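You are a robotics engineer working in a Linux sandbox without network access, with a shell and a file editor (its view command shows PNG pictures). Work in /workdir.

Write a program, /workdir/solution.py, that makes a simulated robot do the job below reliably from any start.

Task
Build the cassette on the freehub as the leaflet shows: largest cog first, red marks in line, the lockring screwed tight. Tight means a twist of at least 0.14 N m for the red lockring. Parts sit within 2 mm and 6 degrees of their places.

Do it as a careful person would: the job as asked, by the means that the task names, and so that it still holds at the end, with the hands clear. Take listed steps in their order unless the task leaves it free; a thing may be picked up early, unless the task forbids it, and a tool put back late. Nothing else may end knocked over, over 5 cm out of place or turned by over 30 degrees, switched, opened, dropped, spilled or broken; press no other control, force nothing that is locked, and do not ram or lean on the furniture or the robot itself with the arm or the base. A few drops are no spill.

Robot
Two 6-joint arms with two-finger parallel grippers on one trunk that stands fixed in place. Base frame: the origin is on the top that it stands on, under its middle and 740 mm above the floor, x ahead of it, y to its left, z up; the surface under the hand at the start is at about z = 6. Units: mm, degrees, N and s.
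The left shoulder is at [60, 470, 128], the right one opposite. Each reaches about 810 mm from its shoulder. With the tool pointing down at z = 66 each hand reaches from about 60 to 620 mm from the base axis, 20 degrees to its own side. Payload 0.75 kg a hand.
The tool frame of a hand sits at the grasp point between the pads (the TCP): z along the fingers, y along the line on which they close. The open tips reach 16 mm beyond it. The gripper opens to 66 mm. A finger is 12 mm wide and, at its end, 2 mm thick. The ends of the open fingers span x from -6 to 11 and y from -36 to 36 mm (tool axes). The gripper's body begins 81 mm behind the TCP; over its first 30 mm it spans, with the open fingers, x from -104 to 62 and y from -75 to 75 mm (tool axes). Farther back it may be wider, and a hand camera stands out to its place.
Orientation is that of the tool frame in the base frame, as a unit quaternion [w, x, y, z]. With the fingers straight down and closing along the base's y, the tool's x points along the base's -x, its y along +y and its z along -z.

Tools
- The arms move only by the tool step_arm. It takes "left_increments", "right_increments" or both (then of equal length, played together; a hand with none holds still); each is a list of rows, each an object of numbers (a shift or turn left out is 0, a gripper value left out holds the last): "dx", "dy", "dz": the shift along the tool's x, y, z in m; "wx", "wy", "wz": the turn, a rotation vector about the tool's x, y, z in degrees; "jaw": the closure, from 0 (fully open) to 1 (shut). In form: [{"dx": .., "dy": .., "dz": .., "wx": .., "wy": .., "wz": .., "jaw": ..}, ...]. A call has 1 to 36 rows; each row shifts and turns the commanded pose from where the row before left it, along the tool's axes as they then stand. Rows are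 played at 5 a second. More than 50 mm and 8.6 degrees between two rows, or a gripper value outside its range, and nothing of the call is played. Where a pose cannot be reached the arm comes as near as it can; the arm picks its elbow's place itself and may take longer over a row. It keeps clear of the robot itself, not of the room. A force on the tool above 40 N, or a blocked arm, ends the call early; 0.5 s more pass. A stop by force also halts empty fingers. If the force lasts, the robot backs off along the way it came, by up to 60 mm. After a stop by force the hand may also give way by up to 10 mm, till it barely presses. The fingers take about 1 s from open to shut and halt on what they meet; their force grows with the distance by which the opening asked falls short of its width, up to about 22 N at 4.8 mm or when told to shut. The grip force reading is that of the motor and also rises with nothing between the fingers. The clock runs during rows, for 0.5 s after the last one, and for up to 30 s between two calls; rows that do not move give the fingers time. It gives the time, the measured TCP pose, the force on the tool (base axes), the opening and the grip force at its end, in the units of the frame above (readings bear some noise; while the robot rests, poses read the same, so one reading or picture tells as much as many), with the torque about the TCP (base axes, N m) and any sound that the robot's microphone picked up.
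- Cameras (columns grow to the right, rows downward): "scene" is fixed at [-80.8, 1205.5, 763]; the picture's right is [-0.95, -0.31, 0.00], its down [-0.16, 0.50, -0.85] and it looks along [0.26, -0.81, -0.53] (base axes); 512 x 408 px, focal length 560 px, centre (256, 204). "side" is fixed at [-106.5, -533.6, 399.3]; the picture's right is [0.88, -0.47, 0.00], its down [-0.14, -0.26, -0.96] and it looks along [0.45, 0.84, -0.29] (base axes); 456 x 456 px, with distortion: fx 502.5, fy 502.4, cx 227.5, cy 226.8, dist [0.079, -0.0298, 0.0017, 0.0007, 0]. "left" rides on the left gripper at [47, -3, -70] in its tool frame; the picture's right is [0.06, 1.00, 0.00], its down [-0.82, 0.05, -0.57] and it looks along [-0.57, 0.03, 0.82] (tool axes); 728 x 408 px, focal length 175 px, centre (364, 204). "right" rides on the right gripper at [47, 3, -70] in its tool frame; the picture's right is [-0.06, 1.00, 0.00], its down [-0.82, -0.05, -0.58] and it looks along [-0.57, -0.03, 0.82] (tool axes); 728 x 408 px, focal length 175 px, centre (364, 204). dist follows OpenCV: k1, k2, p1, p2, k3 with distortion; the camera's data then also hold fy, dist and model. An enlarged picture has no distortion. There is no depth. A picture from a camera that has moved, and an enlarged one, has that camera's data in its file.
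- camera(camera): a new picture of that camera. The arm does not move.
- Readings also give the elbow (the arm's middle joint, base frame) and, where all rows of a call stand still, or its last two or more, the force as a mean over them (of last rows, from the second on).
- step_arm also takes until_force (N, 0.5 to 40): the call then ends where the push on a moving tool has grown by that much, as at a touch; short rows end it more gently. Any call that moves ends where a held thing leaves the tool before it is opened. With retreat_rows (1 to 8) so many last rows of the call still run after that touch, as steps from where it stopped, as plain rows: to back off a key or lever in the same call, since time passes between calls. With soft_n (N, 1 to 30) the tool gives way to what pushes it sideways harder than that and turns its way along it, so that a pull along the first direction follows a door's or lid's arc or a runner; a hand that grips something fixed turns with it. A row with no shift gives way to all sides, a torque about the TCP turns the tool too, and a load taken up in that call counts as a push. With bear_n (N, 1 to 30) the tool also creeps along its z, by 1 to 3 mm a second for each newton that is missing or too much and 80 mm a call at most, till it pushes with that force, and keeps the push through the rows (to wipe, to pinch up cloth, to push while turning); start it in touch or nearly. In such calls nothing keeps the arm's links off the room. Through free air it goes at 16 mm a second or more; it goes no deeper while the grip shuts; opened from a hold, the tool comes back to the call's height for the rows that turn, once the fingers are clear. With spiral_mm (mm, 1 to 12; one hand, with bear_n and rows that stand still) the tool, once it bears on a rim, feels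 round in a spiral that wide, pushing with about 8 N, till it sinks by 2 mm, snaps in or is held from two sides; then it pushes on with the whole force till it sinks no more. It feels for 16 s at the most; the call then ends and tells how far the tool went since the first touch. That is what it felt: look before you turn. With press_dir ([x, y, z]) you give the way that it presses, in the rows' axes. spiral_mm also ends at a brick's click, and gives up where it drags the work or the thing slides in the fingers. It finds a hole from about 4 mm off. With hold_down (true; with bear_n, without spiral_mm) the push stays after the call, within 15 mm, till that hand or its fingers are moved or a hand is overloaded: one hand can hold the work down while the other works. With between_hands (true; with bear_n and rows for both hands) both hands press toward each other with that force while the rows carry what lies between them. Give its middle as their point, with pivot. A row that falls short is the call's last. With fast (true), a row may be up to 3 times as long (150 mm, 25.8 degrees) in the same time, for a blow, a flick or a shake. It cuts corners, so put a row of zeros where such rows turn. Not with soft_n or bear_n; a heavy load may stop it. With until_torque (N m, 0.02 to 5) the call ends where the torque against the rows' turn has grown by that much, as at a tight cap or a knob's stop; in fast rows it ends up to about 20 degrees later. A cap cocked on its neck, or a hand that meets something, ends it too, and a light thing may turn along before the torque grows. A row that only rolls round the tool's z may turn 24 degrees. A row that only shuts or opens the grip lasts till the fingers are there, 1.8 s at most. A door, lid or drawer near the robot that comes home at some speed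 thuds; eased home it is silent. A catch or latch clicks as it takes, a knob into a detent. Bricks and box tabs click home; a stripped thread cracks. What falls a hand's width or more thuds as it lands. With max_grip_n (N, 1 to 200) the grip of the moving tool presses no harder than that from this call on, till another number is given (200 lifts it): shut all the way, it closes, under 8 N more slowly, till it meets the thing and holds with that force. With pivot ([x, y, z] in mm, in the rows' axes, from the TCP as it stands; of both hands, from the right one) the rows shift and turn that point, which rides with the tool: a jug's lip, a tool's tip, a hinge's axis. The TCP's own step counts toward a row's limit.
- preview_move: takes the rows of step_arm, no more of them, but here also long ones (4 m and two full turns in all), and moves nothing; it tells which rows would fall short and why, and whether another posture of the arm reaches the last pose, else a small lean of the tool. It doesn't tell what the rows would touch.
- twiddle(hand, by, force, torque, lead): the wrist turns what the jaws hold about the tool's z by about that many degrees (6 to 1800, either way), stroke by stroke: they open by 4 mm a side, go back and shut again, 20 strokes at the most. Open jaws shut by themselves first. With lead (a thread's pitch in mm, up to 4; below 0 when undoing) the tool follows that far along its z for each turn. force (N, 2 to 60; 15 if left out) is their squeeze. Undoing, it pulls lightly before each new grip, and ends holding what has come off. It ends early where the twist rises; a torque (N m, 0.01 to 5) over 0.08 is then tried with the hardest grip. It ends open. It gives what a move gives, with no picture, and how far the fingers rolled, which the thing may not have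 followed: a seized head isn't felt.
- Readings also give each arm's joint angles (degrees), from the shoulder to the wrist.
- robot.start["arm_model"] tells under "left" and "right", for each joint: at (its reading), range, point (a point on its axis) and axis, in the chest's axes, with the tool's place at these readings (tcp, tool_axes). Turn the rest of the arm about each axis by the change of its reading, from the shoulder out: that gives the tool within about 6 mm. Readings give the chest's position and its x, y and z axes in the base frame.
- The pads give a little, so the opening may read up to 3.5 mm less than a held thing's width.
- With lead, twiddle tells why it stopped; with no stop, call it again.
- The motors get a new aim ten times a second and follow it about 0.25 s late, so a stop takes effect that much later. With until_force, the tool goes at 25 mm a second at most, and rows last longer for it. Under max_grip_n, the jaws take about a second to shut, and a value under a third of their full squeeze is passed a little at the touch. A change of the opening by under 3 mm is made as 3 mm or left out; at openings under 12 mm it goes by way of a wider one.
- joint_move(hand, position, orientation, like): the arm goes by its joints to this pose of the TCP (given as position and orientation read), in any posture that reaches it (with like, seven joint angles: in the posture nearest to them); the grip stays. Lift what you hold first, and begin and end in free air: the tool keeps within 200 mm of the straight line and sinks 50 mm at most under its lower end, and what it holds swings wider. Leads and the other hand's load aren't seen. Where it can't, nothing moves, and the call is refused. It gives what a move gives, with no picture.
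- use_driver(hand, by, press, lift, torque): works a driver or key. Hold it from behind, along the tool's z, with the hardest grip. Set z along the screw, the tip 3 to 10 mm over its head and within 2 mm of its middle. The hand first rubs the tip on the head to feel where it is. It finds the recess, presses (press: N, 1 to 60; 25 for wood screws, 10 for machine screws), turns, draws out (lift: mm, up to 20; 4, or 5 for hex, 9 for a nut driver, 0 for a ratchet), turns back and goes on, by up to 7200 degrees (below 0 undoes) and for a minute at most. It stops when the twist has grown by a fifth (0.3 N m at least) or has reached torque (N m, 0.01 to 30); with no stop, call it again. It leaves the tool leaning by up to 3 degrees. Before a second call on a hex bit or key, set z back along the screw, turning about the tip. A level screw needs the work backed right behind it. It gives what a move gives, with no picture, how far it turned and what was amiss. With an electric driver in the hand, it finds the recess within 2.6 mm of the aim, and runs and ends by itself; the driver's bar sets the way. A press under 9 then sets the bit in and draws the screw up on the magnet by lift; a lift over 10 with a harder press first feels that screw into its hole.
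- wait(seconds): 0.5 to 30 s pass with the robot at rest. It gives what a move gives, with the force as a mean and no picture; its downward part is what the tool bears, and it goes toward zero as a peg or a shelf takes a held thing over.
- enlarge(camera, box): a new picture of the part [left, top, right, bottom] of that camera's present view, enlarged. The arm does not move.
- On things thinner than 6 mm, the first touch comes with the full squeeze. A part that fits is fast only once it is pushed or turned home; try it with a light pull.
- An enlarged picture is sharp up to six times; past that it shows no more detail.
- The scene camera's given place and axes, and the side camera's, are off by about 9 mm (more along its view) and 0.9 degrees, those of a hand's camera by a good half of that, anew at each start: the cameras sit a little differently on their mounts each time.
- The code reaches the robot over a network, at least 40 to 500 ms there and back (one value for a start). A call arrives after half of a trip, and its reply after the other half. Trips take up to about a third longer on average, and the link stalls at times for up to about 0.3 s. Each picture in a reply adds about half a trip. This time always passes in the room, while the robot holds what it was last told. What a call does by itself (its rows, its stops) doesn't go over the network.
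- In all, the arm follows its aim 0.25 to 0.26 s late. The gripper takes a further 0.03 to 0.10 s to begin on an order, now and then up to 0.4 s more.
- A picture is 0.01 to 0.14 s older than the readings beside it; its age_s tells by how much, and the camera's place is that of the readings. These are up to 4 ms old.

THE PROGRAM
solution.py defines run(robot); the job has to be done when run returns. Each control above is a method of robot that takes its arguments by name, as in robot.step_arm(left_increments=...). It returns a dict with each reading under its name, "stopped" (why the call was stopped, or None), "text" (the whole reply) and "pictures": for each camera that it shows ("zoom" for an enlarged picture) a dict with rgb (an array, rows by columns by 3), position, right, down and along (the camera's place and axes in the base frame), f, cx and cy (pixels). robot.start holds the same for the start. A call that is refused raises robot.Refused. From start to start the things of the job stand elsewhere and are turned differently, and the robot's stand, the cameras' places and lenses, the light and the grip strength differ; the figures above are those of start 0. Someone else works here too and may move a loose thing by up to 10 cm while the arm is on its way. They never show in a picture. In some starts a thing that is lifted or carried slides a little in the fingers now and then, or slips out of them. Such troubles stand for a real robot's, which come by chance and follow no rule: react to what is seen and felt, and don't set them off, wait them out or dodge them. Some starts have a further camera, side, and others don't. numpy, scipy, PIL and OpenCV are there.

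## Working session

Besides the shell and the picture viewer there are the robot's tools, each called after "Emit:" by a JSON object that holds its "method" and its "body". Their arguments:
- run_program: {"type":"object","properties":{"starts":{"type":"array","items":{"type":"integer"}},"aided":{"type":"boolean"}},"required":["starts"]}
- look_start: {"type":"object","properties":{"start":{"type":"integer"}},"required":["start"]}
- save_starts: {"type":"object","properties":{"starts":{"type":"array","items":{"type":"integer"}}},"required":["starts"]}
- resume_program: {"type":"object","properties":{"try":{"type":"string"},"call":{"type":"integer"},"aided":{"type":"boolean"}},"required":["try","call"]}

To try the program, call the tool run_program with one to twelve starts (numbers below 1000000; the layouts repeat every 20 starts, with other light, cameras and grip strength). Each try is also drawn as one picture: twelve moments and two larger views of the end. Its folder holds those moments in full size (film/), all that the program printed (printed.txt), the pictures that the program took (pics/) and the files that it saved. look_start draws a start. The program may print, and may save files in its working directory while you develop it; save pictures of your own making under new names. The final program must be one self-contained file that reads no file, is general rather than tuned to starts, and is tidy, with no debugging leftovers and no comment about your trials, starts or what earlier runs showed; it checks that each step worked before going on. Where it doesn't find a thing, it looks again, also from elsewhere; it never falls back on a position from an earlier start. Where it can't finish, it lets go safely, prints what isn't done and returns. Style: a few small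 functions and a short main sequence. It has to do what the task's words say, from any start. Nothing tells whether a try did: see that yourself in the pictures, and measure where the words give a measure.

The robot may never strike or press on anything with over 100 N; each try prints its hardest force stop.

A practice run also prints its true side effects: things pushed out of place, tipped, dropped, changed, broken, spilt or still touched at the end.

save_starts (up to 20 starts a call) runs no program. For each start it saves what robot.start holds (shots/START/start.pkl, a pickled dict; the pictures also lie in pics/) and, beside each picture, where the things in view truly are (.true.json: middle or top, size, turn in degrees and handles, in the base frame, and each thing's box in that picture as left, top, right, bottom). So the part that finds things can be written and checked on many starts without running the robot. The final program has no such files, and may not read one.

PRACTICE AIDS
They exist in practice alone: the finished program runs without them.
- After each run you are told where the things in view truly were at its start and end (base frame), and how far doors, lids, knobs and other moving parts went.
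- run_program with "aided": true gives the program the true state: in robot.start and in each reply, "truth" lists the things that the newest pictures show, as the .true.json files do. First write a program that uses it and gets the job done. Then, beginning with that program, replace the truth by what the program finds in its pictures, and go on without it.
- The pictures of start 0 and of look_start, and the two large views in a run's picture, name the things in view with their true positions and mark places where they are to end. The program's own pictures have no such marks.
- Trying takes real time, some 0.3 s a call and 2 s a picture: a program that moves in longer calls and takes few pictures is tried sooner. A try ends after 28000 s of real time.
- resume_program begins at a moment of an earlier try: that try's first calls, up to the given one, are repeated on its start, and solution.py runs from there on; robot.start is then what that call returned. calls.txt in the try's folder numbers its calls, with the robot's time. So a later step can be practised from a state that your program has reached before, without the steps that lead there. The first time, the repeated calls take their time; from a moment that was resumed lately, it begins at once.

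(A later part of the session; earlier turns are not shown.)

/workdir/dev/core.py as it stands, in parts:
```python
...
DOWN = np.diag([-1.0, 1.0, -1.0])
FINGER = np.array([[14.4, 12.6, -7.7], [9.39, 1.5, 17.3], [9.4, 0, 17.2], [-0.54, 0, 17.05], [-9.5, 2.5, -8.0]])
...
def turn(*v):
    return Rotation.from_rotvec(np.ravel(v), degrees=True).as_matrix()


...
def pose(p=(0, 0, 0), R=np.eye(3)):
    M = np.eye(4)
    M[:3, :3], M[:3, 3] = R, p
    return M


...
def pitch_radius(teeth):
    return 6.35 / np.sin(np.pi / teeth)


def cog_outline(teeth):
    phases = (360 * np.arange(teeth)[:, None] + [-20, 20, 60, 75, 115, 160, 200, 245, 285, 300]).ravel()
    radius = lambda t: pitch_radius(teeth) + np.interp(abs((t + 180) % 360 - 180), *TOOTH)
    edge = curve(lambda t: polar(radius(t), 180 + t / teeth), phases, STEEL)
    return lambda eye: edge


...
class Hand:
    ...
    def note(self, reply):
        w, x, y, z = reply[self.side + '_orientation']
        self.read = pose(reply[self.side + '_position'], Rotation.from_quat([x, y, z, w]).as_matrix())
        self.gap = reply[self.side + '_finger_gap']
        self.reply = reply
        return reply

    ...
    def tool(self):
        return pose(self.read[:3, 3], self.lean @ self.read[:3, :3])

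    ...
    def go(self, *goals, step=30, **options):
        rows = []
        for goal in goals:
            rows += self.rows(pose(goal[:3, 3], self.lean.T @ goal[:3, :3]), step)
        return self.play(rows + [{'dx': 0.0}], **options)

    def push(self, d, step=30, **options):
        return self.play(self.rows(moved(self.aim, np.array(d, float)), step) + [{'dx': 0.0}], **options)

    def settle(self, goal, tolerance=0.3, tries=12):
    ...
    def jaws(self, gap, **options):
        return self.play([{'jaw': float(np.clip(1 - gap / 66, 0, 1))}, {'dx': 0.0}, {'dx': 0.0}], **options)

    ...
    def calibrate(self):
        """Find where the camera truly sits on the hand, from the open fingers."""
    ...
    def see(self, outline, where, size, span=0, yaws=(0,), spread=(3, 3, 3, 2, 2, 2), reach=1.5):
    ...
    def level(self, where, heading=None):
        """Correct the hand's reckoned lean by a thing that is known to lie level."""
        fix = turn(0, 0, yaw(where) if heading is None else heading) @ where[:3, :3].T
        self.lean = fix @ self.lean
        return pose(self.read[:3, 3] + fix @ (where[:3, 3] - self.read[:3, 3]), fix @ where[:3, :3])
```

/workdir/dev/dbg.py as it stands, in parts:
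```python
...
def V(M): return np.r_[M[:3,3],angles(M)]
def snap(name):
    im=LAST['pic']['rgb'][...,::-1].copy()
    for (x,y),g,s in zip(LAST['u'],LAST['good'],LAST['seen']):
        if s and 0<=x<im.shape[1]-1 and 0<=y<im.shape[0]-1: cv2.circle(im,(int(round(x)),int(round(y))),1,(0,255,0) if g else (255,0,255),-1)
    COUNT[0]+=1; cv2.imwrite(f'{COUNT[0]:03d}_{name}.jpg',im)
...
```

View /workdir/view/a.png

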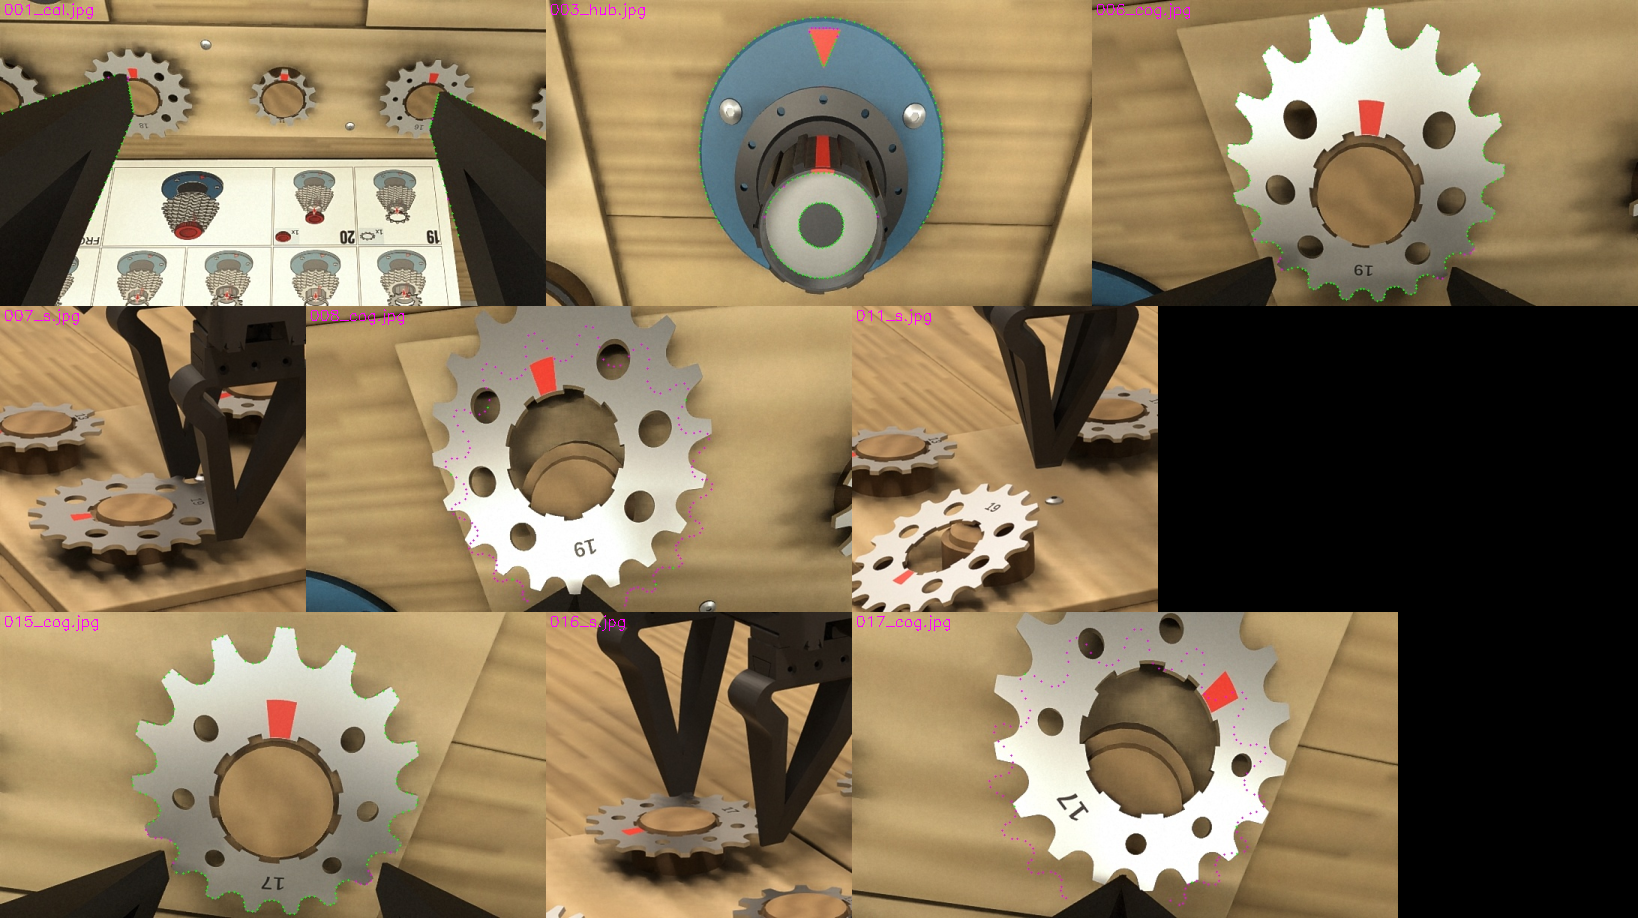

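```bash
cd /workdir; cat > dev/e5.py <<'E'
def run(robot):
    L=Hand(robot,'left')
    print('cal',L.calibrate())
    def inh(W): return V(inv(L.tool@pose(FINGER[2],DOWN))@W)
    for N,c,a,tests in [(14,[455,465],-7,[(-5,0,3),(-5,5,3),(-5,10,3),(-5,15,3),(-5,20,8),(-5,0,22),(3,0,3),(6,0,3),(9,0,3),(12,0,3),(15,0,3),(18,0,3)]),(17,[350,465],6,[(19,0,2),(19,10,2),(19,-5,2)]),(19,[245,355],-8,[(26,0,2),(26,10,2),(26,-5,2)])]:
        W=pose([*c,21.8],turn(0,0,a)); out=cog_outline(N); R=pitch_radius(N)+1.5
        def grip(W,up,off,yw): return W@pose(R=turn(0,0,yw))@pose([off,0,up],DOWN)@pose(-FINGER[2])
        L.go(grip(W,90,0,0),grip(W,12,0,0))
        W,q=L.see(out,W,R,span=10,yaws=(-4,0,4)); W=L.level(W)
        for off,yw,f in tests:
            L.go(grip(W,8,off,yw)); L.settle(grip(W,3,off,yw),.6,4)
            L.push([0,0,-7],step=4); L.settle(grip(W,-5,off,yw),.6,4)
            W,q=L.see(out,W,R,span=2); a=inh(W); p0=L.read[:3,3].copy()
            L.jaws(0,max_grip_n=f); L.note(robot.wait(seconds=1))
            W,q=L.see(out,W,R,span=3,yaws=(-8,-4,0,4,8)); snap('cog'); print(N,off,yw,f,'before',a[[0,1,2,5]],'after',inh(W),round(q,2),'gap',L.gap,L.reply['left_finger_force'],'hand moved',L.read[:3,3]-p0)
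            L.jaws(66); L.push([0,0,16])
            if q<.5: break
        L.push([0,0,60])
E
cat dev/core.py dev/dbg.py dev/e5.py > solution.py
```

```text
(no output)
```

Emit:
{"method": "run_program", "body": {"starts": [0]}}

```text
start 0: the program ran to its end; ended at 276 s after 247 calls; force stops 0; side effects: none; picture: runs/007_start0/film.png
truly, at the start (base frame, mm): gold base shim middle [295.0, 30.0, 21.0], turned -90.0 degrees; nineteen-tooth cog middle [245.0, 355.0, 21.0], turned -98.0 degrees; black cog spacer middle [225.0, 100.0, 21.0], turned -90.0 degrees; eighteen-tooth cog middle [455.0, 145.0, 21.0], turned -91.0 degrees; black cog spacer middle [225.0, 30.0, 21.0], turned -90.0 degrees; seventeen-tooth cog middle [350.0, 465.0, 21.0], turned -84.0 degrees; black cog spacer middle [225.0, -40.0, 21.0], turned -90.0 degrees; sixteen-tooth cog middle [455.0, 355.0, 21.0], turned -94.0 degrees; black cog spacer middle [295.0, 100.0, 21.0], turned -90.0 degrees; fifteen-tooth cog middle [455.0, 45.0, 21.0], turned -87.0 degrees; black cog spacer middle [295.0, -40.0, 21.0], turned -90.0 degrees; fourteen-tooth cog middle [455.0, 465.0, 21.0], turned -97.0 degrees; black cog spacer middle [365.0, 100.0, 21.0], turned -90.0 degrees; thirteen-tooth cog middle [245.0, 465.0, 21.0], turned -90.0 degrees; black cog spacer middle [365.0, 30.0, 21.0], turned -90.0 degrees; twelve-tooth cog middle [350.0, 355.0, 21.0], turned -83.0 degrees
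truly, at the end (base frame, mm): gold base shim middle [295.0, 30.0, 21.0], turned -90.0 degrees; nineteen-tooth cog middle [230.0, 324.0, 16.0], turned -69.0 degrees; black cog spacer middle [225.0, 100.0, 21.0], turned -90.0 degrees; eighteen-tooth cog middle [455.0, 145.0, 21.0], turned -91.0 degrees; black cog spacer middle [225.0, 30.0, 21.0], turned -90.0 degrees; seventeen-tooth cog middle [331.0, 464.0, 19.0], turned -82.0 degrees; black cog spacer middle [225.0, -40.0, 21.0], turned -90.0 degrees; sixteen-tooth cog middle [455.0, 355.0, 21.0], turned -94.0 degrees; black cog spacer middle [295.0, 100.0, 21.0], turned -90.0 degrees; fifteen-tooth cog middle [455.0, 45.0, 21.0], turned -87.0 degrees; black cog spacer middle [295.0, -40.0, 21.0], turned -90.0 degrees; fourteen-tooth cog middle [454.0, 466.0, 21.0], turned -97.0 degrees; black cog spacer middle [365.0, 100.0, 21.0], turned -90.0 degrees; thirteen-tooth cog middle [245.0, 465.0, 21.0], turned -90.0 degrees; black cog spacer middle [365.0, 30.0, 21.0], turned -90.0 degrees; twelve-tooth cog middle [350.0, 355.0, 21.0], turned -83.0 degrees
cal 0.9540229885057471
14 -5 0 3 before [ 6.01 -0.16  5.71 -0.  ] after [ 4.65  0.03  5.56  0.03  0.24 -0.04] 0.98 gap 58.9 4.1 hand moved [1.71 0.13 0.31]
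14 -5 5 3 before [ 5.53 -0.01  4.89 -5.  ] after [ 5.67  0.06  5.48  0.24 -0.1  -4.75] 0.96 gap 59.3 2.4 hand moved [-0.71  0.37 -0.7 ]
14 -5 10 3 before [ 7.   -0.55  6.21 -9.97] after [  8.25   0.04   6.78   0.53  -0.65 -11.97] 0.93 gap 59.6 2.9 hand moved [-0.81 -0.21 -0.42]
14 -5 15 3 before [  5.1   -0.71   4.25 -14.75] after [  6.39   0.09   5.32  -0.41  -0.27 -14.86] 0.92 gap 59.1 4.9 hand moved [-1.46 -0.99 -1.15]
14 -5 20 8 before [  7.03  -0.68   6.48 -20.24] after [  6.87  -0.     6.5   -0.2   -0.4  -20.2 ] 0.91 gap 58.7 6.5 hand moved [ 0.19 -0.51 -0.03]
14 -5 0 22 before [ 5.62  0.81  6.18 -0.21] after [5.96 0.02 6.14 0.2  0.02 0.76] 0.97 gap 58.0 22.0 hand moved [0.36 0.09 0.14]
14 3 0 3 before [-2.87 -0.5   4.96 -0.04] after [-3.31 -0.19  7.09  0.48 -0.1   2.65] 0.92 gap 58.9 3.9 hand moved [-0.79  0.   -2.32]
14 6 0 3 before [-5.66  0.54  5.56  0.11] after [-5.63  0.02  5.92 -0.27  0.07 -0.29] 0.93 gap 58.9 2.1 hand moved [-0.04 -0.17 -0.43]
14 9 0 3 before [-7.45  0.85  6.84  0.07] after [-7.67 -0.05  6.83  0.14 -0.64  0.13] 0.9 gap 58.2 2.1 hand moved [0.85 0.59 0.05]
14 12 0 3 before [-10.3    0.37   6.74  -0.01] after [-11.75  -0.05   6.28   0.1   -0.7   -0.13] 0.88 gap 55.2 1.9 hand moved [1.68 0.22 0.74]
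14 15 0 3 before [-14.36  -0.26   4.4    0.33] after [-15.55  -0.07   4.95  -0.04   0.55  -0.05] 0.9 gap 52.2 3.3 hand moved [ 0.17  0.33 -0.67]
14 18 0 3 before [-17.73   0.02   5.15   0.06] after [-17.88  -0.16   6.08  -0.4   -0.16  -0.71] 0.94 gap 49.0 2.0 hand moved [-0.3   0.54 -1.07]
17 19 0 2 before [-17.53  -0.2    5.55  -0.59] after [-18.68  -0.09   5.52   0.16  -0.3    0.14] 0.94 gap 62.8 2.3 hand moved [-0.3   0.07 -0.15]
17 19 10 2 before [-16.02  -0.36   6.42 -12.19] after [-17.15  -0.17   6.37   0.14  -0.39 -10.65] 0.92 gap 63.7 1.5 hand moved [ 1.09  0.01 -0.08]
17 19 -5 2 before [-20.23  -0.15   6.64   4.38] after [-23.03  -0.75   6.59   1.45   0.26   7.36] 0.06 gap 16.6 1.1 hand moved [-0.36  0.35 -0.22]
19 26 0 2 before [-25.81  -1.69   4.91   0.1 ] after [-27.65  -5.62   6.5    0.99   1.23  -8.2 ] 0.04 gap 0.0 17.5 hand moved [ 0.12  1.   -1.72]
```

```bash
cd /workdir && ls dev runs && cat dev/core.py
```

```text
dev:
base.py
cams.pkl
core.py
dbg.py
e1.py
e2.py
e3.py
e4.py
e5.py
fing.npy
g1.py
g2.py
g3.py
g4.py
g5.py
g6.py
grid.py
vis.py

runs:
002_start0
003_start0
004_start0
004_start10
004_start11
004_start4
005_start0
005_start11
006_start0
007_start0
import cv2
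import numpy as np
from numpy.linalg import inv, norm
from scipy.optimize import least_squares
from scipy.spatial.transform import Rotation

DOWN = np.diag([-1.0, 1.0, -1.0])
FINGER = np.array([[14.4, 12.6, -7.7], [9.39, 1.5, 17.3], [9.4, 0, 17.2], [-0.54, 0, 17.05], [-9.5, 2.5, -8.0]])
TIP = np.array([4.4, 0, 17.1])
TOOTH = ([0, 43, 49, 56, 64, 71, 79, 86, 94, 109, 131, 154, 180],
         [1.5, 1.5, 1.05, 0.41, -0.4, -1.09, -1.81, -2.32, -2.74, -3.29, -3.76, -4.04, -4.14])
BRIGHT, STEEL, RED, BLUE, GOLD, DARK = np.array(
    [[.3, .3, .4], [-.3, 0, 1.3], [1, -.8, -.2], [-.7, 0, .7], [.4, .6, -1.2], [-.8, -.2, 0]])


def turn(*v):
    return Rotation.from_rotvec(np.ravel(v), degrees=True).as_matrix()


def angles(R):
    return Rotation.from_matrix(R[:3, :3]).as_rotvec(degrees=True)


def pose(p=(0, 0, 0), R=np.eye(3)):
    M = np.eye(4)
    M[:3, :3], M[:3, 3] = R, p
    return M


def nudge(x):
    return pose(x[:3], turn(x[3:6]))


def apply(M, P):
    return np.asarray(P) @ M[:3, :3].T + M[:3, 3]


def offset(A, B):
    return np.r_[A[:3, 3] - B[:3, 3], angles(A[:3, :3] @ B[:3, :3].T)]


def moved(M, x):
    return pose(M[:3, 3] + x[:3], turn(x[3:6]) @ M[:3, :3]) if len(x) > 3 else pose(M[:3, 3] + x, M[:3, :3])


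def yaw(M):
    return np.degrees(np.arctan2(M[1, 0] - M[0, 1], M[0, 0] + M[1, 1]))


def pixels(pic, P):
    return np.array([pic['cx'], pic['cy']]) - 0.5 + pic['f'] * P[..., :2] / np.maximum(P[..., 2:], 1)


def sample(img, u):
    flat = u.reshape(-1, u.shape[-2], 2).astype('f4')
    v = cv2.remap(img, flat[..., 0], flat[..., 1], cv2.INTER_LINEAR, borderValue=(np.nan,) * 3)
    return v.reshape(u.shape[:-1] + img.shape[2:])


# Outlines: rows of [point, direction along the edge, colour that is stronger on its inner side].

def curve(f, t, colour):
    return np.c_[f(t), f(t + 0.5) - f(t - 0.5), np.tile(colour, (len(t), 1))]


def polar(r, a, z=0):
    return np.c_[r * np.cos(np.radians(a)), r * np.sin(np.radians(a)), z + 0 * np.asarray(a)]


def arc(r, z, colour, middle=0, half=180, n=60):
    return curve(lambda a: polar(r, a, z), middle + half * (2 * np.arange(n) + 1 - n) / n, colour)


def path(corners, colour, counts):
    return np.vstack([curve(lambda t: a + np.outer((t + 1) / (n + 1), b - a), np.arange(n), colour)
                      for a, b, n in zip(corners, corners[1:], counts) if n])


def wall(r, height, colour, eye, bore=False):
    edge = arc(r, 0, colour, n=72)
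    facing = ((eye - edge[:, :3])[:, :2] * edge[:, :2]).sum(1) > 0
    edge[facing != bore, 2] = -height
    return edge


def pitch_radius(teeth):
    return 6.35 / np.sin(np.pi / teeth)


def cog_outline(teeth):
    phases = (360 * np.arange(teeth)[:, None] + [-20, 20, 60, 75, 115, 160, 200, 245, 285, 300]).ravel()
    radius = lambda t: pitch_radius(teeth) + np.interp(abs((t + 180) % 360 - 180), *TOOTH)
    edge = curve(lambda t: polar(radius(t), 180 + t / teeth), phases, STEEL)
    return lambda eye: edge


def ring_outline(height, colour, bore=True):
    return lambda eye: np.vstack([wall(21, height, colour, eye)] + [wall(17.9, height, -colour, eye, True)] * bore)


def hub_outline(eye):
    near = np.degrees(np.arctan2(eye[1], eye[0]))
    arrow = np.array([[-31, 0, 6], [-41.5, 5, 6], [-41.5, -5, 6], [-31, 0, 6.]])
    return np.vstack([arc(6.05, 65.05, -BRIGHT, n=40), arc(14.85, 65.15, BRIGHT, near + 180, 70, 30),
                      arc(14.96, 71.66, BRIGHT, near, 75, 30), arc(44.2, 4.2, BLUE, near, 120, 80),
                      path(arrow, RED, [10, 8, 10])])


def finger_outline(gap):
    right = FINGER + [0, gap / 2, 0]
    return np.vstack([path(right, DARK, [16, 0, 12, 16]), path(right[::-1] * [1, -1, 1], DARK, [16, 12, 0, 16])])


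def project(pic, X, edge):
    u = pixels(pic, apply(X, edge[:, :3]))
    t = pixels(pic, apply(X, edge[:, :3] + 0.01 * edge[:, 3:6])) - u
    return u, t[:, ::-1] * [-1, 1] / (norm(t, axis=1, keepdims=True) + 1e-12)


def smooth(pic, sigma):
    img = cv2.GaussianBlur(pic['rgb'].astype('f4'), (0, 0), sigma)
    img[pic['hidden']] = np.nan
    return img


def search(pic, outline, X, span, step=1.0, yaws=(0,)):
    """The shift in its own plane, and the turn, at which an outline meets the most contrast."""
    scale = pic['f'] / norm(X[:3, 3])
    img = smooth(pic, max(0.7, 0.5 * step * scale))
    g = np.arange(-span, span + 0.01, step)
    shifts = np.stack(np.meshgrid(g, g, [0]), -1).reshape(-1, 1, 3)
    best = -np.inf, X
    for a in yaws:
        edge = outline(inv(X)[:3, 3])
        Y = X @ pose(R=turn(0, 0, a))
        n = project(pic, Y, edge)[1] * max(1, 0.8 * step * scale)
        u = pixels(pic, apply(Y, edge[:, :3] + shifts))
        contrast = np.nan_to_num(((sample(img, u - n) - sample(img, u + n)) * edge[:, 6:]).sum(-1))
        score = np.tanh(contrast / 25).mean(1)
        if score.max() > best[0]:
            best = score.max(), Y @ pose(shifts[score.argmax(), 0])
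    return best[1]


def find_edges(img, u, n, colour, reach):
    s = np.arange(-reach - 1, reach + 1.01, 0.5)
    v = sample(img, u[:, None] + s[:, None] * n[:, None])
    drop = v[:, :-2] - v[:, 2:]
    seen = np.isfinite(drop).all((1, 2))
    d = np.nan_to_num((drop * colour[:, None]).sum(-1))
    i, k = np.arange(len(d)), d[:, 1:-1].argmax(1) + 1
    a, b, c = d[i, k - 1], d[i, k], d[i, k + 1]
    at = s[k + 1] + np.clip(0.25 * (a - c) / np.minimum(a - 2 * b + c, -1e-6), -0.25, 0.25)
    return at, seen, seen & (b > 2.5), np.sign(np.nan_to_num(drop[i, k]) @ BRIGHT)


def fit(pic, outline, X, spread, reach=1.5):
    """Refine a pose in the camera's frame on the picture's edges; also gives the share of edge that fits."""
    img, start, scale = smooth(pic, 0.8), X, pic['f'] / norm(X[:3, 3])
    x = np.zeros(7)
    for r in np.geomspace(max(reach * scale, 2), 2, 6):
        edge = outline(inv(X)[:3, 3])
        u, n = project(pic, X, edge)
        at, seen, ok, glow = find_edges(img, u, n, edge[:, 6:], r)

        def error(x):
            miss = ((pixels(pic, apply(start @ nudge(x), edge[:, :3])) - u) * n).sum(1) - at + glow * x[6]
            return miss * ok
        for _ in range(4):
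            e = error(x)
            J = np.stack([(error(x + d) - e) / 1e-3 for d in np.eye(7) * 1e-3], 1)
            w = 1 / (1 + (e / (0.2 * r)) ** 2) ** 2 / (0.4 * r) ** 2
            stiff = np.diag(1 / np.r_[spread, 0.5] ** 2)
            x = x - np.linalg.solve((J.T * w) @ J + stiff, (J.T * w) @ e + stiff @ x)
        X = start @ nudge(x)
    good = ok & (abs(error(x)) < max(0.7, 0.12 * scale))
    DEBUG(pic, project(pic, X, edge)[0], u + at[:, None] * n, good, seen, x)
    return X, good.sum() / max(seen.sum(), 0.5 * len(edge))


class Hand:
    def __init__(self, robot, side):
        self.robot, self.side = robot, side
        self.note(robot.start)
        self.aim = self.read.copy()
        self.mount = inv(self.read) @ self.lens(robot.start['pictures'][side])
        self.camera = self.mount.copy()
        self.lean = np.eye(3)
        self.lag = np.zeros(6)

    @staticmethod
    def lens(pic):
        axes = np.stack([pic['right'], pic['down'], pic['along']], 1)
        return pose(pic['position'], Rotation.from_matrix(axes).as_matrix())

    def note(self, reply):
        w, x, y, z = reply[self.side + '_orientation']
        self.read = pose(reply[self.side + '_position'], Rotation.from_quat([x, y, z, w]).as_matrix())
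        self.gap = reply[self.side + '_finger_gap']
        self.reply = reply
        return reply

    @property
    def tool(self):
        return pose(self.read[:3, 3], self.lean @ self.read[:3, :3])

    def rows(self, aim, step=30, **more):
        d = offset(aim, self.aim)
        n = int(max(norm(d[:3]) / step, norm(d[3:]) / 8)) + 1
        rows = []
        for _ in range(n):
            R = self.aim[:3, :3].T
            rows.append(dict(zip(('dx', 'dy', 'dz', 'wx', 'wy', 'wz'), np.r_[R @ d[:3] / 1000 / n, R @ d[3:] / n].tolist()), **more))
            self.aim = moved(self.aim, d / n)
        return rows

    def play(self, rows, **options):
        for i in range(0, len(rows), 36):
            reply = self.note(self.robot.step_arm(**{self.side + '_increments': rows[i:i + 36]}, **options))
            if reply['stopped']:
                print('STOP', reply['stopped'])
                self.aim = self.read.copy()
                break
        return reply

    def go(self, *goals, step=30, **options):
        rows = []
        for goal in goals:
            rows += self.rows(pose(goal[:3, 3], self.lean.T @ goal[:3, :3]), step)
        return self.play(rows + [{'dx': 0.0}], **options)

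    def push(self, d, step=30, **options):
        return self.play(self.rows(moved(self.aim, np.array(d, float)), step) + [{'dx': 0.0}], **options)

    def settle(self, goal, tolerance=0.3, tries=12):
        for k in range(tries):
            miss = offset(goal, self.tool)
            TRACE(k, miss)
            if norm(miss[:2]) < tolerance and abs(miss[2]) < 2 * tolerance and norm(miss[3:]) < 2 * tolerance:
                return True
            self.push(miss * 0.9)
        return False

    def jaws(self, gap, **options):
        return self.play([{'jaw': float(np.clip(1 - gap / 66, 0, 1))}, {'dx': 0.0}, {'dx': 0.0}], **options)

    def look(self, points=None):
        """A picture, enlarged round some points of the room, with the fingers blanked out."""
        if points is None:
            pic = self.robot.camera(camera=self.side)['pictures'][self.side]
        else:
            wide = self.robot.start['pictures'][self.side]
            u = pixels(wide, apply(inv(self.tool @ self.camera), points))
            size = wide['rgb'].shape[1::-1]
            low = np.clip(u.min(0), 0, np.subtract(size, 40))
            box = np.r_[low, np.clip(u.max(0), low + 40, size)]
            pic = self.robot.enlarge(camera=self.side, box=[int(b) for b in box])['pictures']['zoom']
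        self.read = self.lens(pic) @ inv(self.mount)
        hidden = np.zeros(pic['rgb'].shape[:2], 'u1')
        for s in (1, -1):
            long = np.vstack([FINGER[1] + 2.6 * (FINGER[0] - FINGER[1]), FINGER[1:4], FINGER[3] + 2.6 * (FINGER[4] - FINGER[3])])
            u = pixels(pic, apply(inv(self.camera), (long + [0, self.gap / 2, 0]) * [1, s, 1]))
            cv2.fillConvexPoly(hidden, cv2.convexHull(np.int32(u)), 1)
        return dict(pic, hidden=cv2.dilate(hidden, np.ones((7, 7))) > 0)

    def calibrate(self):
        """Find where the camera truly sits on the hand, from the open fingers."""
        outline = lambda eye: finger_outline(self.gap)
        pic = self.look()
        pic['hidden'][:] = False
        X = inv(self.mount)
        tries = [fit(pic, outline, search(pic, outline, X @ pose([0, 0, z]), 20), [3, 3, 3, .3, .3, .3], 2) for z in range(-16, 17, 4)]
        self.camera = inv(max(tries, key=lambda t: t[1])[0])
        pic = self.look(apply(self.tool, finger_outline(self.gap)[:, :3]))
        pic['hidden'][:] = False
        X, share = fit(pic, outline, inv(self.camera), [2, 2, 2, .4, .4, .4], 1)
        self.camera = inv(X)
        return share

    def see(self, outline, where, size, span=0, yaws=(0,), spread=(3, 3, 3, 2, 2, 2), reach=1.5):
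        pic = self.look(apply(where, polar(size + span + 2, np.arange(0, 360, 30))) if np.isscalar(size) else apply(where, size))
        X = inv(self.tool @ self.camera) @ where
        if span:
            X = search(pic, outline, X, span, 1.0, yaws)
        X, share = fit(pic, outline, X, spread, reach)
        self.pic = pic
        return self.tool @ self.camera @ X, share

    def level(self, where, heading=None):
        """Correct the hand's reckoned lean by a thing that is known to lie level."""
        fix = turn(0, 0, yaw(where) if heading is None else heading) @ where[:3, :3].T
        self.lean = fix @ self.lean
        return pose(self.read[:3, 3] + fix @ (where[:3, 3] - self.read[:3, 3]), fix @ where[:3, :3])
```

```bash
cd /workdir && cat dev/dbg.py dev/e4.py dev/e5.py dev/grid.py; ls runs/007_start0; cat runs/007_start0/printed.txt | tail -40
```

```text
import pickle, time
np.set_printoptions(precision=2, suppress=True, linewidth=200)
LAST={}; COUNT=[0]; VERB=[0]
def DEBUG(pic,u,e,good,seen,x): LAST.update(pic=pic,u=u,e=e,good=good,seen=seen,x=x)
def TRACE(k,miss):
    if VERB[0]: print('   settle',k,miss)
def V(M): return np.r_[M[:3,3],angles(M)]
def snap(name):
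    im=LAST['pic']['rgb'][...,::-1].copy()
    for (x,y),g,s in zip(LAST['u'],LAST['good'],LAST['seen']):
        if s and 0<=x<im.shape[1]-1 and 0<=y<im.shape[0]-1: cv2.circle(im,(int(round(x)),int(round(y))),1,(0,255,0) if g else (255,0,255),-1)
    COUNT[0]+=1; cv2.imwrite(f'{COUNT[0]:03d}_{name}.jpg',im)
def side(robot,name,X,half=60,cam='side'):
    if cam not in robot.start['pictures']: cam='scene'
    w=robot.start['pictures'][cam]; P=apply(inv(Hand.lens(w)),np.array(X,float)); u=pixels(w,P); h=half*w['f']/P[2]; H,W=w['rgb'].shape[:2]
    r=robot.enlarge(camera=cam,box=[int(v) for v in (max(0,u[0]-h),max(0,u[1]-h),min(W,u[0]+h),min(H,u[1]+h))])
    COUNT[0]+=1; cv2.imwrite(f'{COUNT[0]:03d}_{name}.jpg',r['pictures']['zoom']['rgb'][...,::-1])
    return r
def state(h,tag):
    r=h.reply; s=h.side
    print(tag,'t',r['time'],'p',h.read[:3,3],'lag',offset(h.read,h.aim),'F',r[s+'_wrist_force'],'gap',h.gap,r[s+'_finger_force'],[l for l in r['text'].split('\n') if not l.startswith(('left','right','chest','time'))])
HUBBOX=np.vstack([polar(48,np.arange(0,360,30),5),polar(22,np.arange(0,360,30),70)])
def run(robot):
    L=Hand(robot,'left')
    print('cal',L.calibrate(),V(inv(L.mount)@L.camera)); snap('cal')
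    L.go(pose([325,215,130],DOWN))
    hub,q=L.see(hub_outline,pose([310,215,0]),HUBBOX,span=18,reach=4,spread=(5,5,5,3,3,4)); snap('hub'); print('hub',V(hub),q)
    hub=L.level(hub,0); print(V(hub),angles(L.lean))
    hub,q=L.see(hub_outline,hub,HUBBOX); snap('hub'); print('hub',V(hub),q,LAST['x'])
    for N,c,a,off in [(19,[245,355],-8,24.),(17,[350,465],6,18.)]:
        W=pose([*c,21.8],turn(0,0,a)); out=cog_outline(N); R=pitch_radius(N)+1.5
        def grip(W,up): return W@pose([off,0,up],DOWN)@pose(-FINGER[2])
        L.go(moved(L.tool,[0,0,0]),grip(W,90),grip(W,12))
        W,q=L.see(out,W,R,span=10,yaws=(-4,0,4)); snap('cog'); print('cog',V(W),q); W=L.level(W)
        VERB[0]=1
        L.settle(grip(W,4),.4)
        W,q=L.see(out,W,R); snap('cog'); print('cog',V(W),q,LAST['x']); W=L.level(W)
        L.push([0,0,-7],step=4); L.settle(grip(W,-5),.3)
        W,q=L.see(out,W,R); snap('cog'); print('cog',V(W),q,'in hand',V(inv(L.tool@pose(FINGER[2],DOWN))@W)); state(L,'down')
        side(robot,'s',[*c,25])
        L.jaws(0); state(L,'shut')
        W,q=L.see(out,W,R); snap('cog'); print('cog',V(W),q,'in hand',V(inv(L.tool@pose(FINGER[2],DOWN))@W))
        H=inv(L.tool)@W
        for up in (8,20):
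            L.push([0,0,up],step=3); state(L,'up')
            W,q=L.see(out,L.tool@H,R,span=3); snap('cog'); print('cog',V(W),q,'in hand',V(inv(L.tool@pose(FINGER[2],DOWN))@W)); H=inv(L.tool)@W
        side(robot,'s',[*c,35])
        L.note(robot.wait(seconds=10))
        W,q=L.see(out,L.tool@H,R,span=3); snap('cog'); print('cog',V(W),q,'in hand',V(inv(L.tool@pose(FINGER[2],DOWN))@W)); H=inv(L.tool)@W
        L.push([0,0,-24],step=4); L.jaws(66); L.push([0,0,60])
def run(robot):
    L=Hand(robot,'left')
    print('cal',L.calibrate())
    def inh(W): return V(inv(L.tool@pose(FINGER[2],DOWN))@W)
    for N,c,a,tests in [(14,[455,465],-7,[(-5,0,3),(-5,5,3),(-5,10,3),(-5,15,3),(-5,20,8),(-5,0,22),(3,0,3),(6,0,3),(9,0,3),(12,0,3),(15,0,3),(18,0,3)]),(17,[350,465],6,[(19,0,2),(19,10,2),(19,-5,2)]),(19,[245,355],-8,[(26,0,2),(26,10,2),(26,-5,2)])]:
        W=pose([*c,21.8],turn(0,0,a)); out=cog_outline(N); R=pitch_radius(N)+1.5
        def grip(W,up,off,yw): return W@pose(R=turn(0,0,yw))@pose([off,0,up],DOWN)@pose(-FINGER[2])
        L.go(grip(W,90,0,0),grip(W,12,0,0))
        W,q=L.see(out,W,R,span=10,yaws=(-4,0,4)); W=L.level(W)
        for off,yw,f in tests:
            L.go(grip(W,8,off,yw)); L.settle(grip(W,3,off,yw),.6,4)
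            L.push([0,0,-7],step=4); L.settle(grip(W,-5,off,yw),.6,4)
            W,q=L.see(out,W,R,span=2); a=inh(W); p0=L.read[:3,3].copy()
            L.jaws(0,max_grip_n=f); L.note(robot.wait(seconds=1))
            W,q=L.see(out,W,R,span=3,yaws=(-8,-4,0,4,8)); snap('cog'); print(N,off,yw,f,'before',a[[0,1,2,5]],'after',inh(W),round(q,2),'gap',L.gap,L.reply['left_finger_force'],'hand moved',L.read[:3,3]-p0)
            L.jaws(66); L.push([0,0,16])
            if q<.5: break
        L.push([0,0,60])
import sys, cv2, numpy as np
# grid.py out cols height files...
out,k,h=sys.argv[1],int(sys.argv[2]),int(sys.argv[3])
ims=[]
for f in sys.argv[4:]:
    rot=f.endswith('@'); f=f.rstrip('@')
    im=cv2.imread(f if f.endswith('.png') or f.endswith('.jpg') else f+'.png')
    if rot: im=cv2.rotate(im,cv2.ROTATE_180)
    im=cv2.resize(im,None,fx=h/im.shape[0],fy=h/im.shape[0],interpolation=cv2.INTER_AREA if h<im.shape[0] else cv2.INTER_CUBIC)
    cv2.putText(im,f.split('/')[-1][:28],(3,14),0,0.5,(255,0,255),1); ims.append(im[:h])
rows=[np.hstack(ims[i:i+k]) for i in range(0,len(ims),k)]
W=max(r.shape[1] for r in rows)
cv2.imwrite('/workdir/view/'+out+'.png',np.vstack([np.pad(r,((0,0),(0,W-r.shape[1]),(0,0))) for r in rows]))
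001_cog.jpg
002_cog.jpg
003_cog.jpg
004_cog.jpg
005_cog.jpg
006_cog.jpg
007_cog.jpg
008_cog.jpg
009_cog.jpg
010_cog.jpg
011_cog.jpg
012_cog.jpg
013_cog.jpg
014_cog.jpg
015_cog.jpg
016_cog.jpg
calls.txt
film
film.png
pics
printed.txt
solution.py
cal 0.9540229885057471
14 -5 0 3 before [ 6.01 -0.16  5.71 -0.  ] after [ 4.65  0.03  5.56  0.03  0.24 -0.04] 0.98 gap 58.9 4.1 hand moved [1.71 0.13 0.31]
14 -5 5 3 before [ 5.53 -0.01  4.89 -5.  ] after [ 5.67  0.06  5.48  0.24 -0.1  -4.75] 0.96 gap 59.3 2.4 hand moved [-0.71  0.37 -0.7 ]
14 -5 10 3 before [ 7.   -0.55  6.21 -9.97] after [  8.25   0.04   6.78   0.53  -0.65 -11.97] 0.93 gap 59.6 2.9 hand moved [-0.81 -0.21 -0.42]
14 -5 15 3 before [  5.1   -0.71   4.25 -14.75] after [  6.39   0.09   5.32  -0.41  -0.27 -14.86] 0.92 gap 59.1 4.9 hand moved [-1.46 -0.99 -1.15]
14 -5 20 8 before [  7.03  -0.68   6.48 -20.24] after [  6.87  -0.     6.5   -0.2   -0.4  -20.2 ] 0.91 gap 58.7 6.5 hand moved [ 0.19 -0.51 -0.03]
14 -5 0 22 before [ 5.62  0.81  6.18 -0.21] after [5.96 0.02 6.14 0.2  0.02 0.76] 0.97 gap 58.0 22.0 hand moved [0.36 0.09 0.14]
14 3 0 3 before [-2.87 -0.5   4.96 -0.04] after [-3.31 -0.19  7.09  0.48 -0.1   2.65] 0.92 gap 58.9 3.9 hand moved [-0.79  0.   -2.32]
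14 6 0 3 before [-5.66  0.54  5.56  0.11] after [-5.63  0.02  5.92 -0.27  0.07 -0.29] 0.93 gap 58.9 2.1 hand moved [-0.04 -0.17 -0.43]
14 9 0 3 before [-7.45  0.85  6.84  0.07] after [-7.67 -0.05  6.83  0.14 -0.64  0.13] 0.9 gap 58.2 2.1 hand moved [0.85 0.59 0.05]
14 12 0 3 before [-10.3    0.37   6.74  -0.01] after [-11.75  -0.05   6.28   0.1   -0.7   -0.13] 0.88 gap 55.2 1.9 hand moved [1.68 0.22 0.74]
14 15 0 3 before [-14.36  -0.26   4.4    0.33] after [-15.55  -0.07   4.95  -0.04   0.55  -0.05] 0.9 gap 52.2 3.3 hand moved [ 0.17  0.33 -0.67]
14 18 0 3 before [-17.73   0.02   5.15   0.06] after [-17.88  -0.16   6.08  -0.4   -0.16  -0.71] 0.94 gap 49.0 2.0 hand moved [-0.3   0.54 -1.07]
17 19 0 2 before [-17.53  -0.2    5.55  -0.59] after [-18.68  -0.09   5.52   0.16  -0.3    0.14] 0.94 gap 62.8 2.3 hand moved [-0.3   0.07 -0.15]
17 19 10 2 before [-16.02  -0.36   6.42 -12.19] after [-17.15  -0.17   6.37   0.14  -0.39 -10.65] 0.92 gap 63.7 1.5 hand moved [ 1.09  0.01 -0.08]
17 19 -5 2 before [-20.23  -0.15   6.64   4.38] after [-23.03  -0.75   6.59   1.45   0.26   7.36] 0.06 gap 16.6 1.1 hand moved [-0.36  0.35 -0.22]
19 26 0 2 before [-25.81  -1.69   4.91   0.1 ] after [-27.65  -5.62   6.5    0.99   1.23  -8.2 ] 0.04 gap 0.0 17.5 hand moved [ 0.12  1.   -1.72]
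```

View /workdir/start0/pics/000_scene.png

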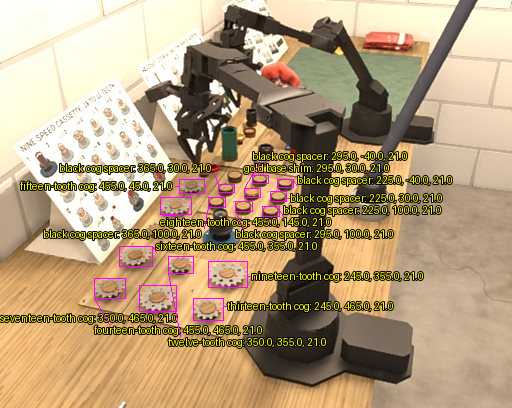

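```bash
cd /workdir && python dev/grid.py a 3 300 runs/007_start0/0{01,06,12,13,14,15,16}_cog.jpg && cat shots/0/pics/*scene*.true.json | head -80
```

```text
{"time_s": 0.0, "things": [{"name": "gold base shim", "centre": [295.0, 30.0, 21.0], "size": [41.0, 42.0, 2.0], "yaw": -90.0, "tilt": 0, "foot_top_z": [20.0, 22.0], "box": [244, 188, 260, 197]}, {"name": "nineteen-tooth cog", "centre": [245.0, 355.0, 21.0], "size": [79.0, 80.0, 2.0], "yaw": -98.0, "tilt": 0, "foot_top_z": [20.0, 22.0], "box": [208, 261, 247, 287]}, {"name": "black cog spacer", "centre": [225.0, 100.0, 21.0], "size": [41.0, 42.0, 3.0], "yaw": -90.0, "tilt": 0, "foot_top_z": [20.0, 23.0], "box": [262, 206, 279, 216]}, {"name": "eighteen-tooth cog", "centre": [455.0, 145.0, 21.0], "size": [75.0, 76.0, 2.0], "yaw": -91.0, "tilt": 0, "foot_top_z": [20.0, 22.0], "box": [160, 197, 191, 214]}, {"name": "black cog spacer", "centre": [225.0, 30.0, 21.0], "size": [41.0, 42.0, 3.0], "yaw": -90.0, "tilt": 0, "foot_top_z": [20.0, 23.0], "box": [270, 191, 286, 201]}, {"name": "seventeen-tooth cog", "centre": [350.0, 465.0, 21.0], "size": [71.0, 72.0, 2.0], "yaw": -84.0, "tilt": 0, "foot_top_z": [20.0, 22.0], "box": [139, 285, 176, 311]}, {"name": "black cog spacer", "centre": [225.0, -40.0, 21.0], "size": [41.0, 42.0, 3.0], "yaw": -90.0, "tilt": 0, "foot_top_z": [20.0, 23.0], "box": [277, 179, 293, 187]}, {"name": "sixteen-tooth cog", "centre": [455.0, 355.0, 21.0], "size": [67.0, 68.0, 2.0], "yaw": -94.0, "tilt": 0, "foot_top_z": [20.0, 22.0], "box": [119, 246, 152, 266]}, {"name": "black cog spacer", "centre": [295.0, 100.0, 21.0], "size": [41.0, 42.0, 3.0], "yaw": -90.0, "tilt": 0, "foot_top_z": [20.0, 23.0], "box": [235, 201, 252, 211]}, {"name": "fifteen-tooth cog", "centre": [455.0, 45.0, 21.0], "size": [63.0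, 64.0, 2.0], "yaw": -87.0, "tilt": 0, "foot_top_z": [20.0, 22.0], "box": [179, 179, 204, 193]}, {"name": "black cog spacer", "centre": [295.0, -40.0, 21.0], "size": [41.0, 42.0, 3.0], "yaw": -90.0, "tilt": 0, "foot_top_z": [20.0, 23.0], "box": [252, 175, 268, 183]}, {"name": "fourteen-tooth cog", "centre": [455.0, 465.0, 21.0], "size": [59.0, 60.0, 2.0], "yaw": -97.0, "tilt": 0, "foot_top_z": [20.0, 22.0], "box": [94, 278, 125, 298]}, {"name": "black cog spacer", "centre": [365.0, 100.0, 21.0], "size": [41.0, 42.0, 3.0], "yaw": -90.0, "tilt": 0, "foot_top_z": [20.0, 23.0], "box": [208, 197, 225, 207]}, {"name": "thirteen-tooth cog", "centre": [245.0, 465.0, 21.0], "size": [55.0, 56.0, 2.0], "yaw": -90.0, "tilt": 0, "foot_top_z": [20.0, 22.0], "box": [193, 298, 223, 320]}, {"name": "black cog spacer", "centre": [365.0, 30.0, 21.0], "size": [41.0, 42.0, 3.0], "yaw": -90.0, "tilt": 0, "foot_top_z": [20.0, 23.0], "box": [218, 184, 234, 192]}, {"name": "twelve-tooth cog", "centre": [350.0, 355.0, 21.0], "size": [51.0, 52.0, 2.0], "yaw": -83.0, "tilt": 0, "foot_top_z": [20.0, 22.0], "box": [168, 256, 193, 273]}]}
```

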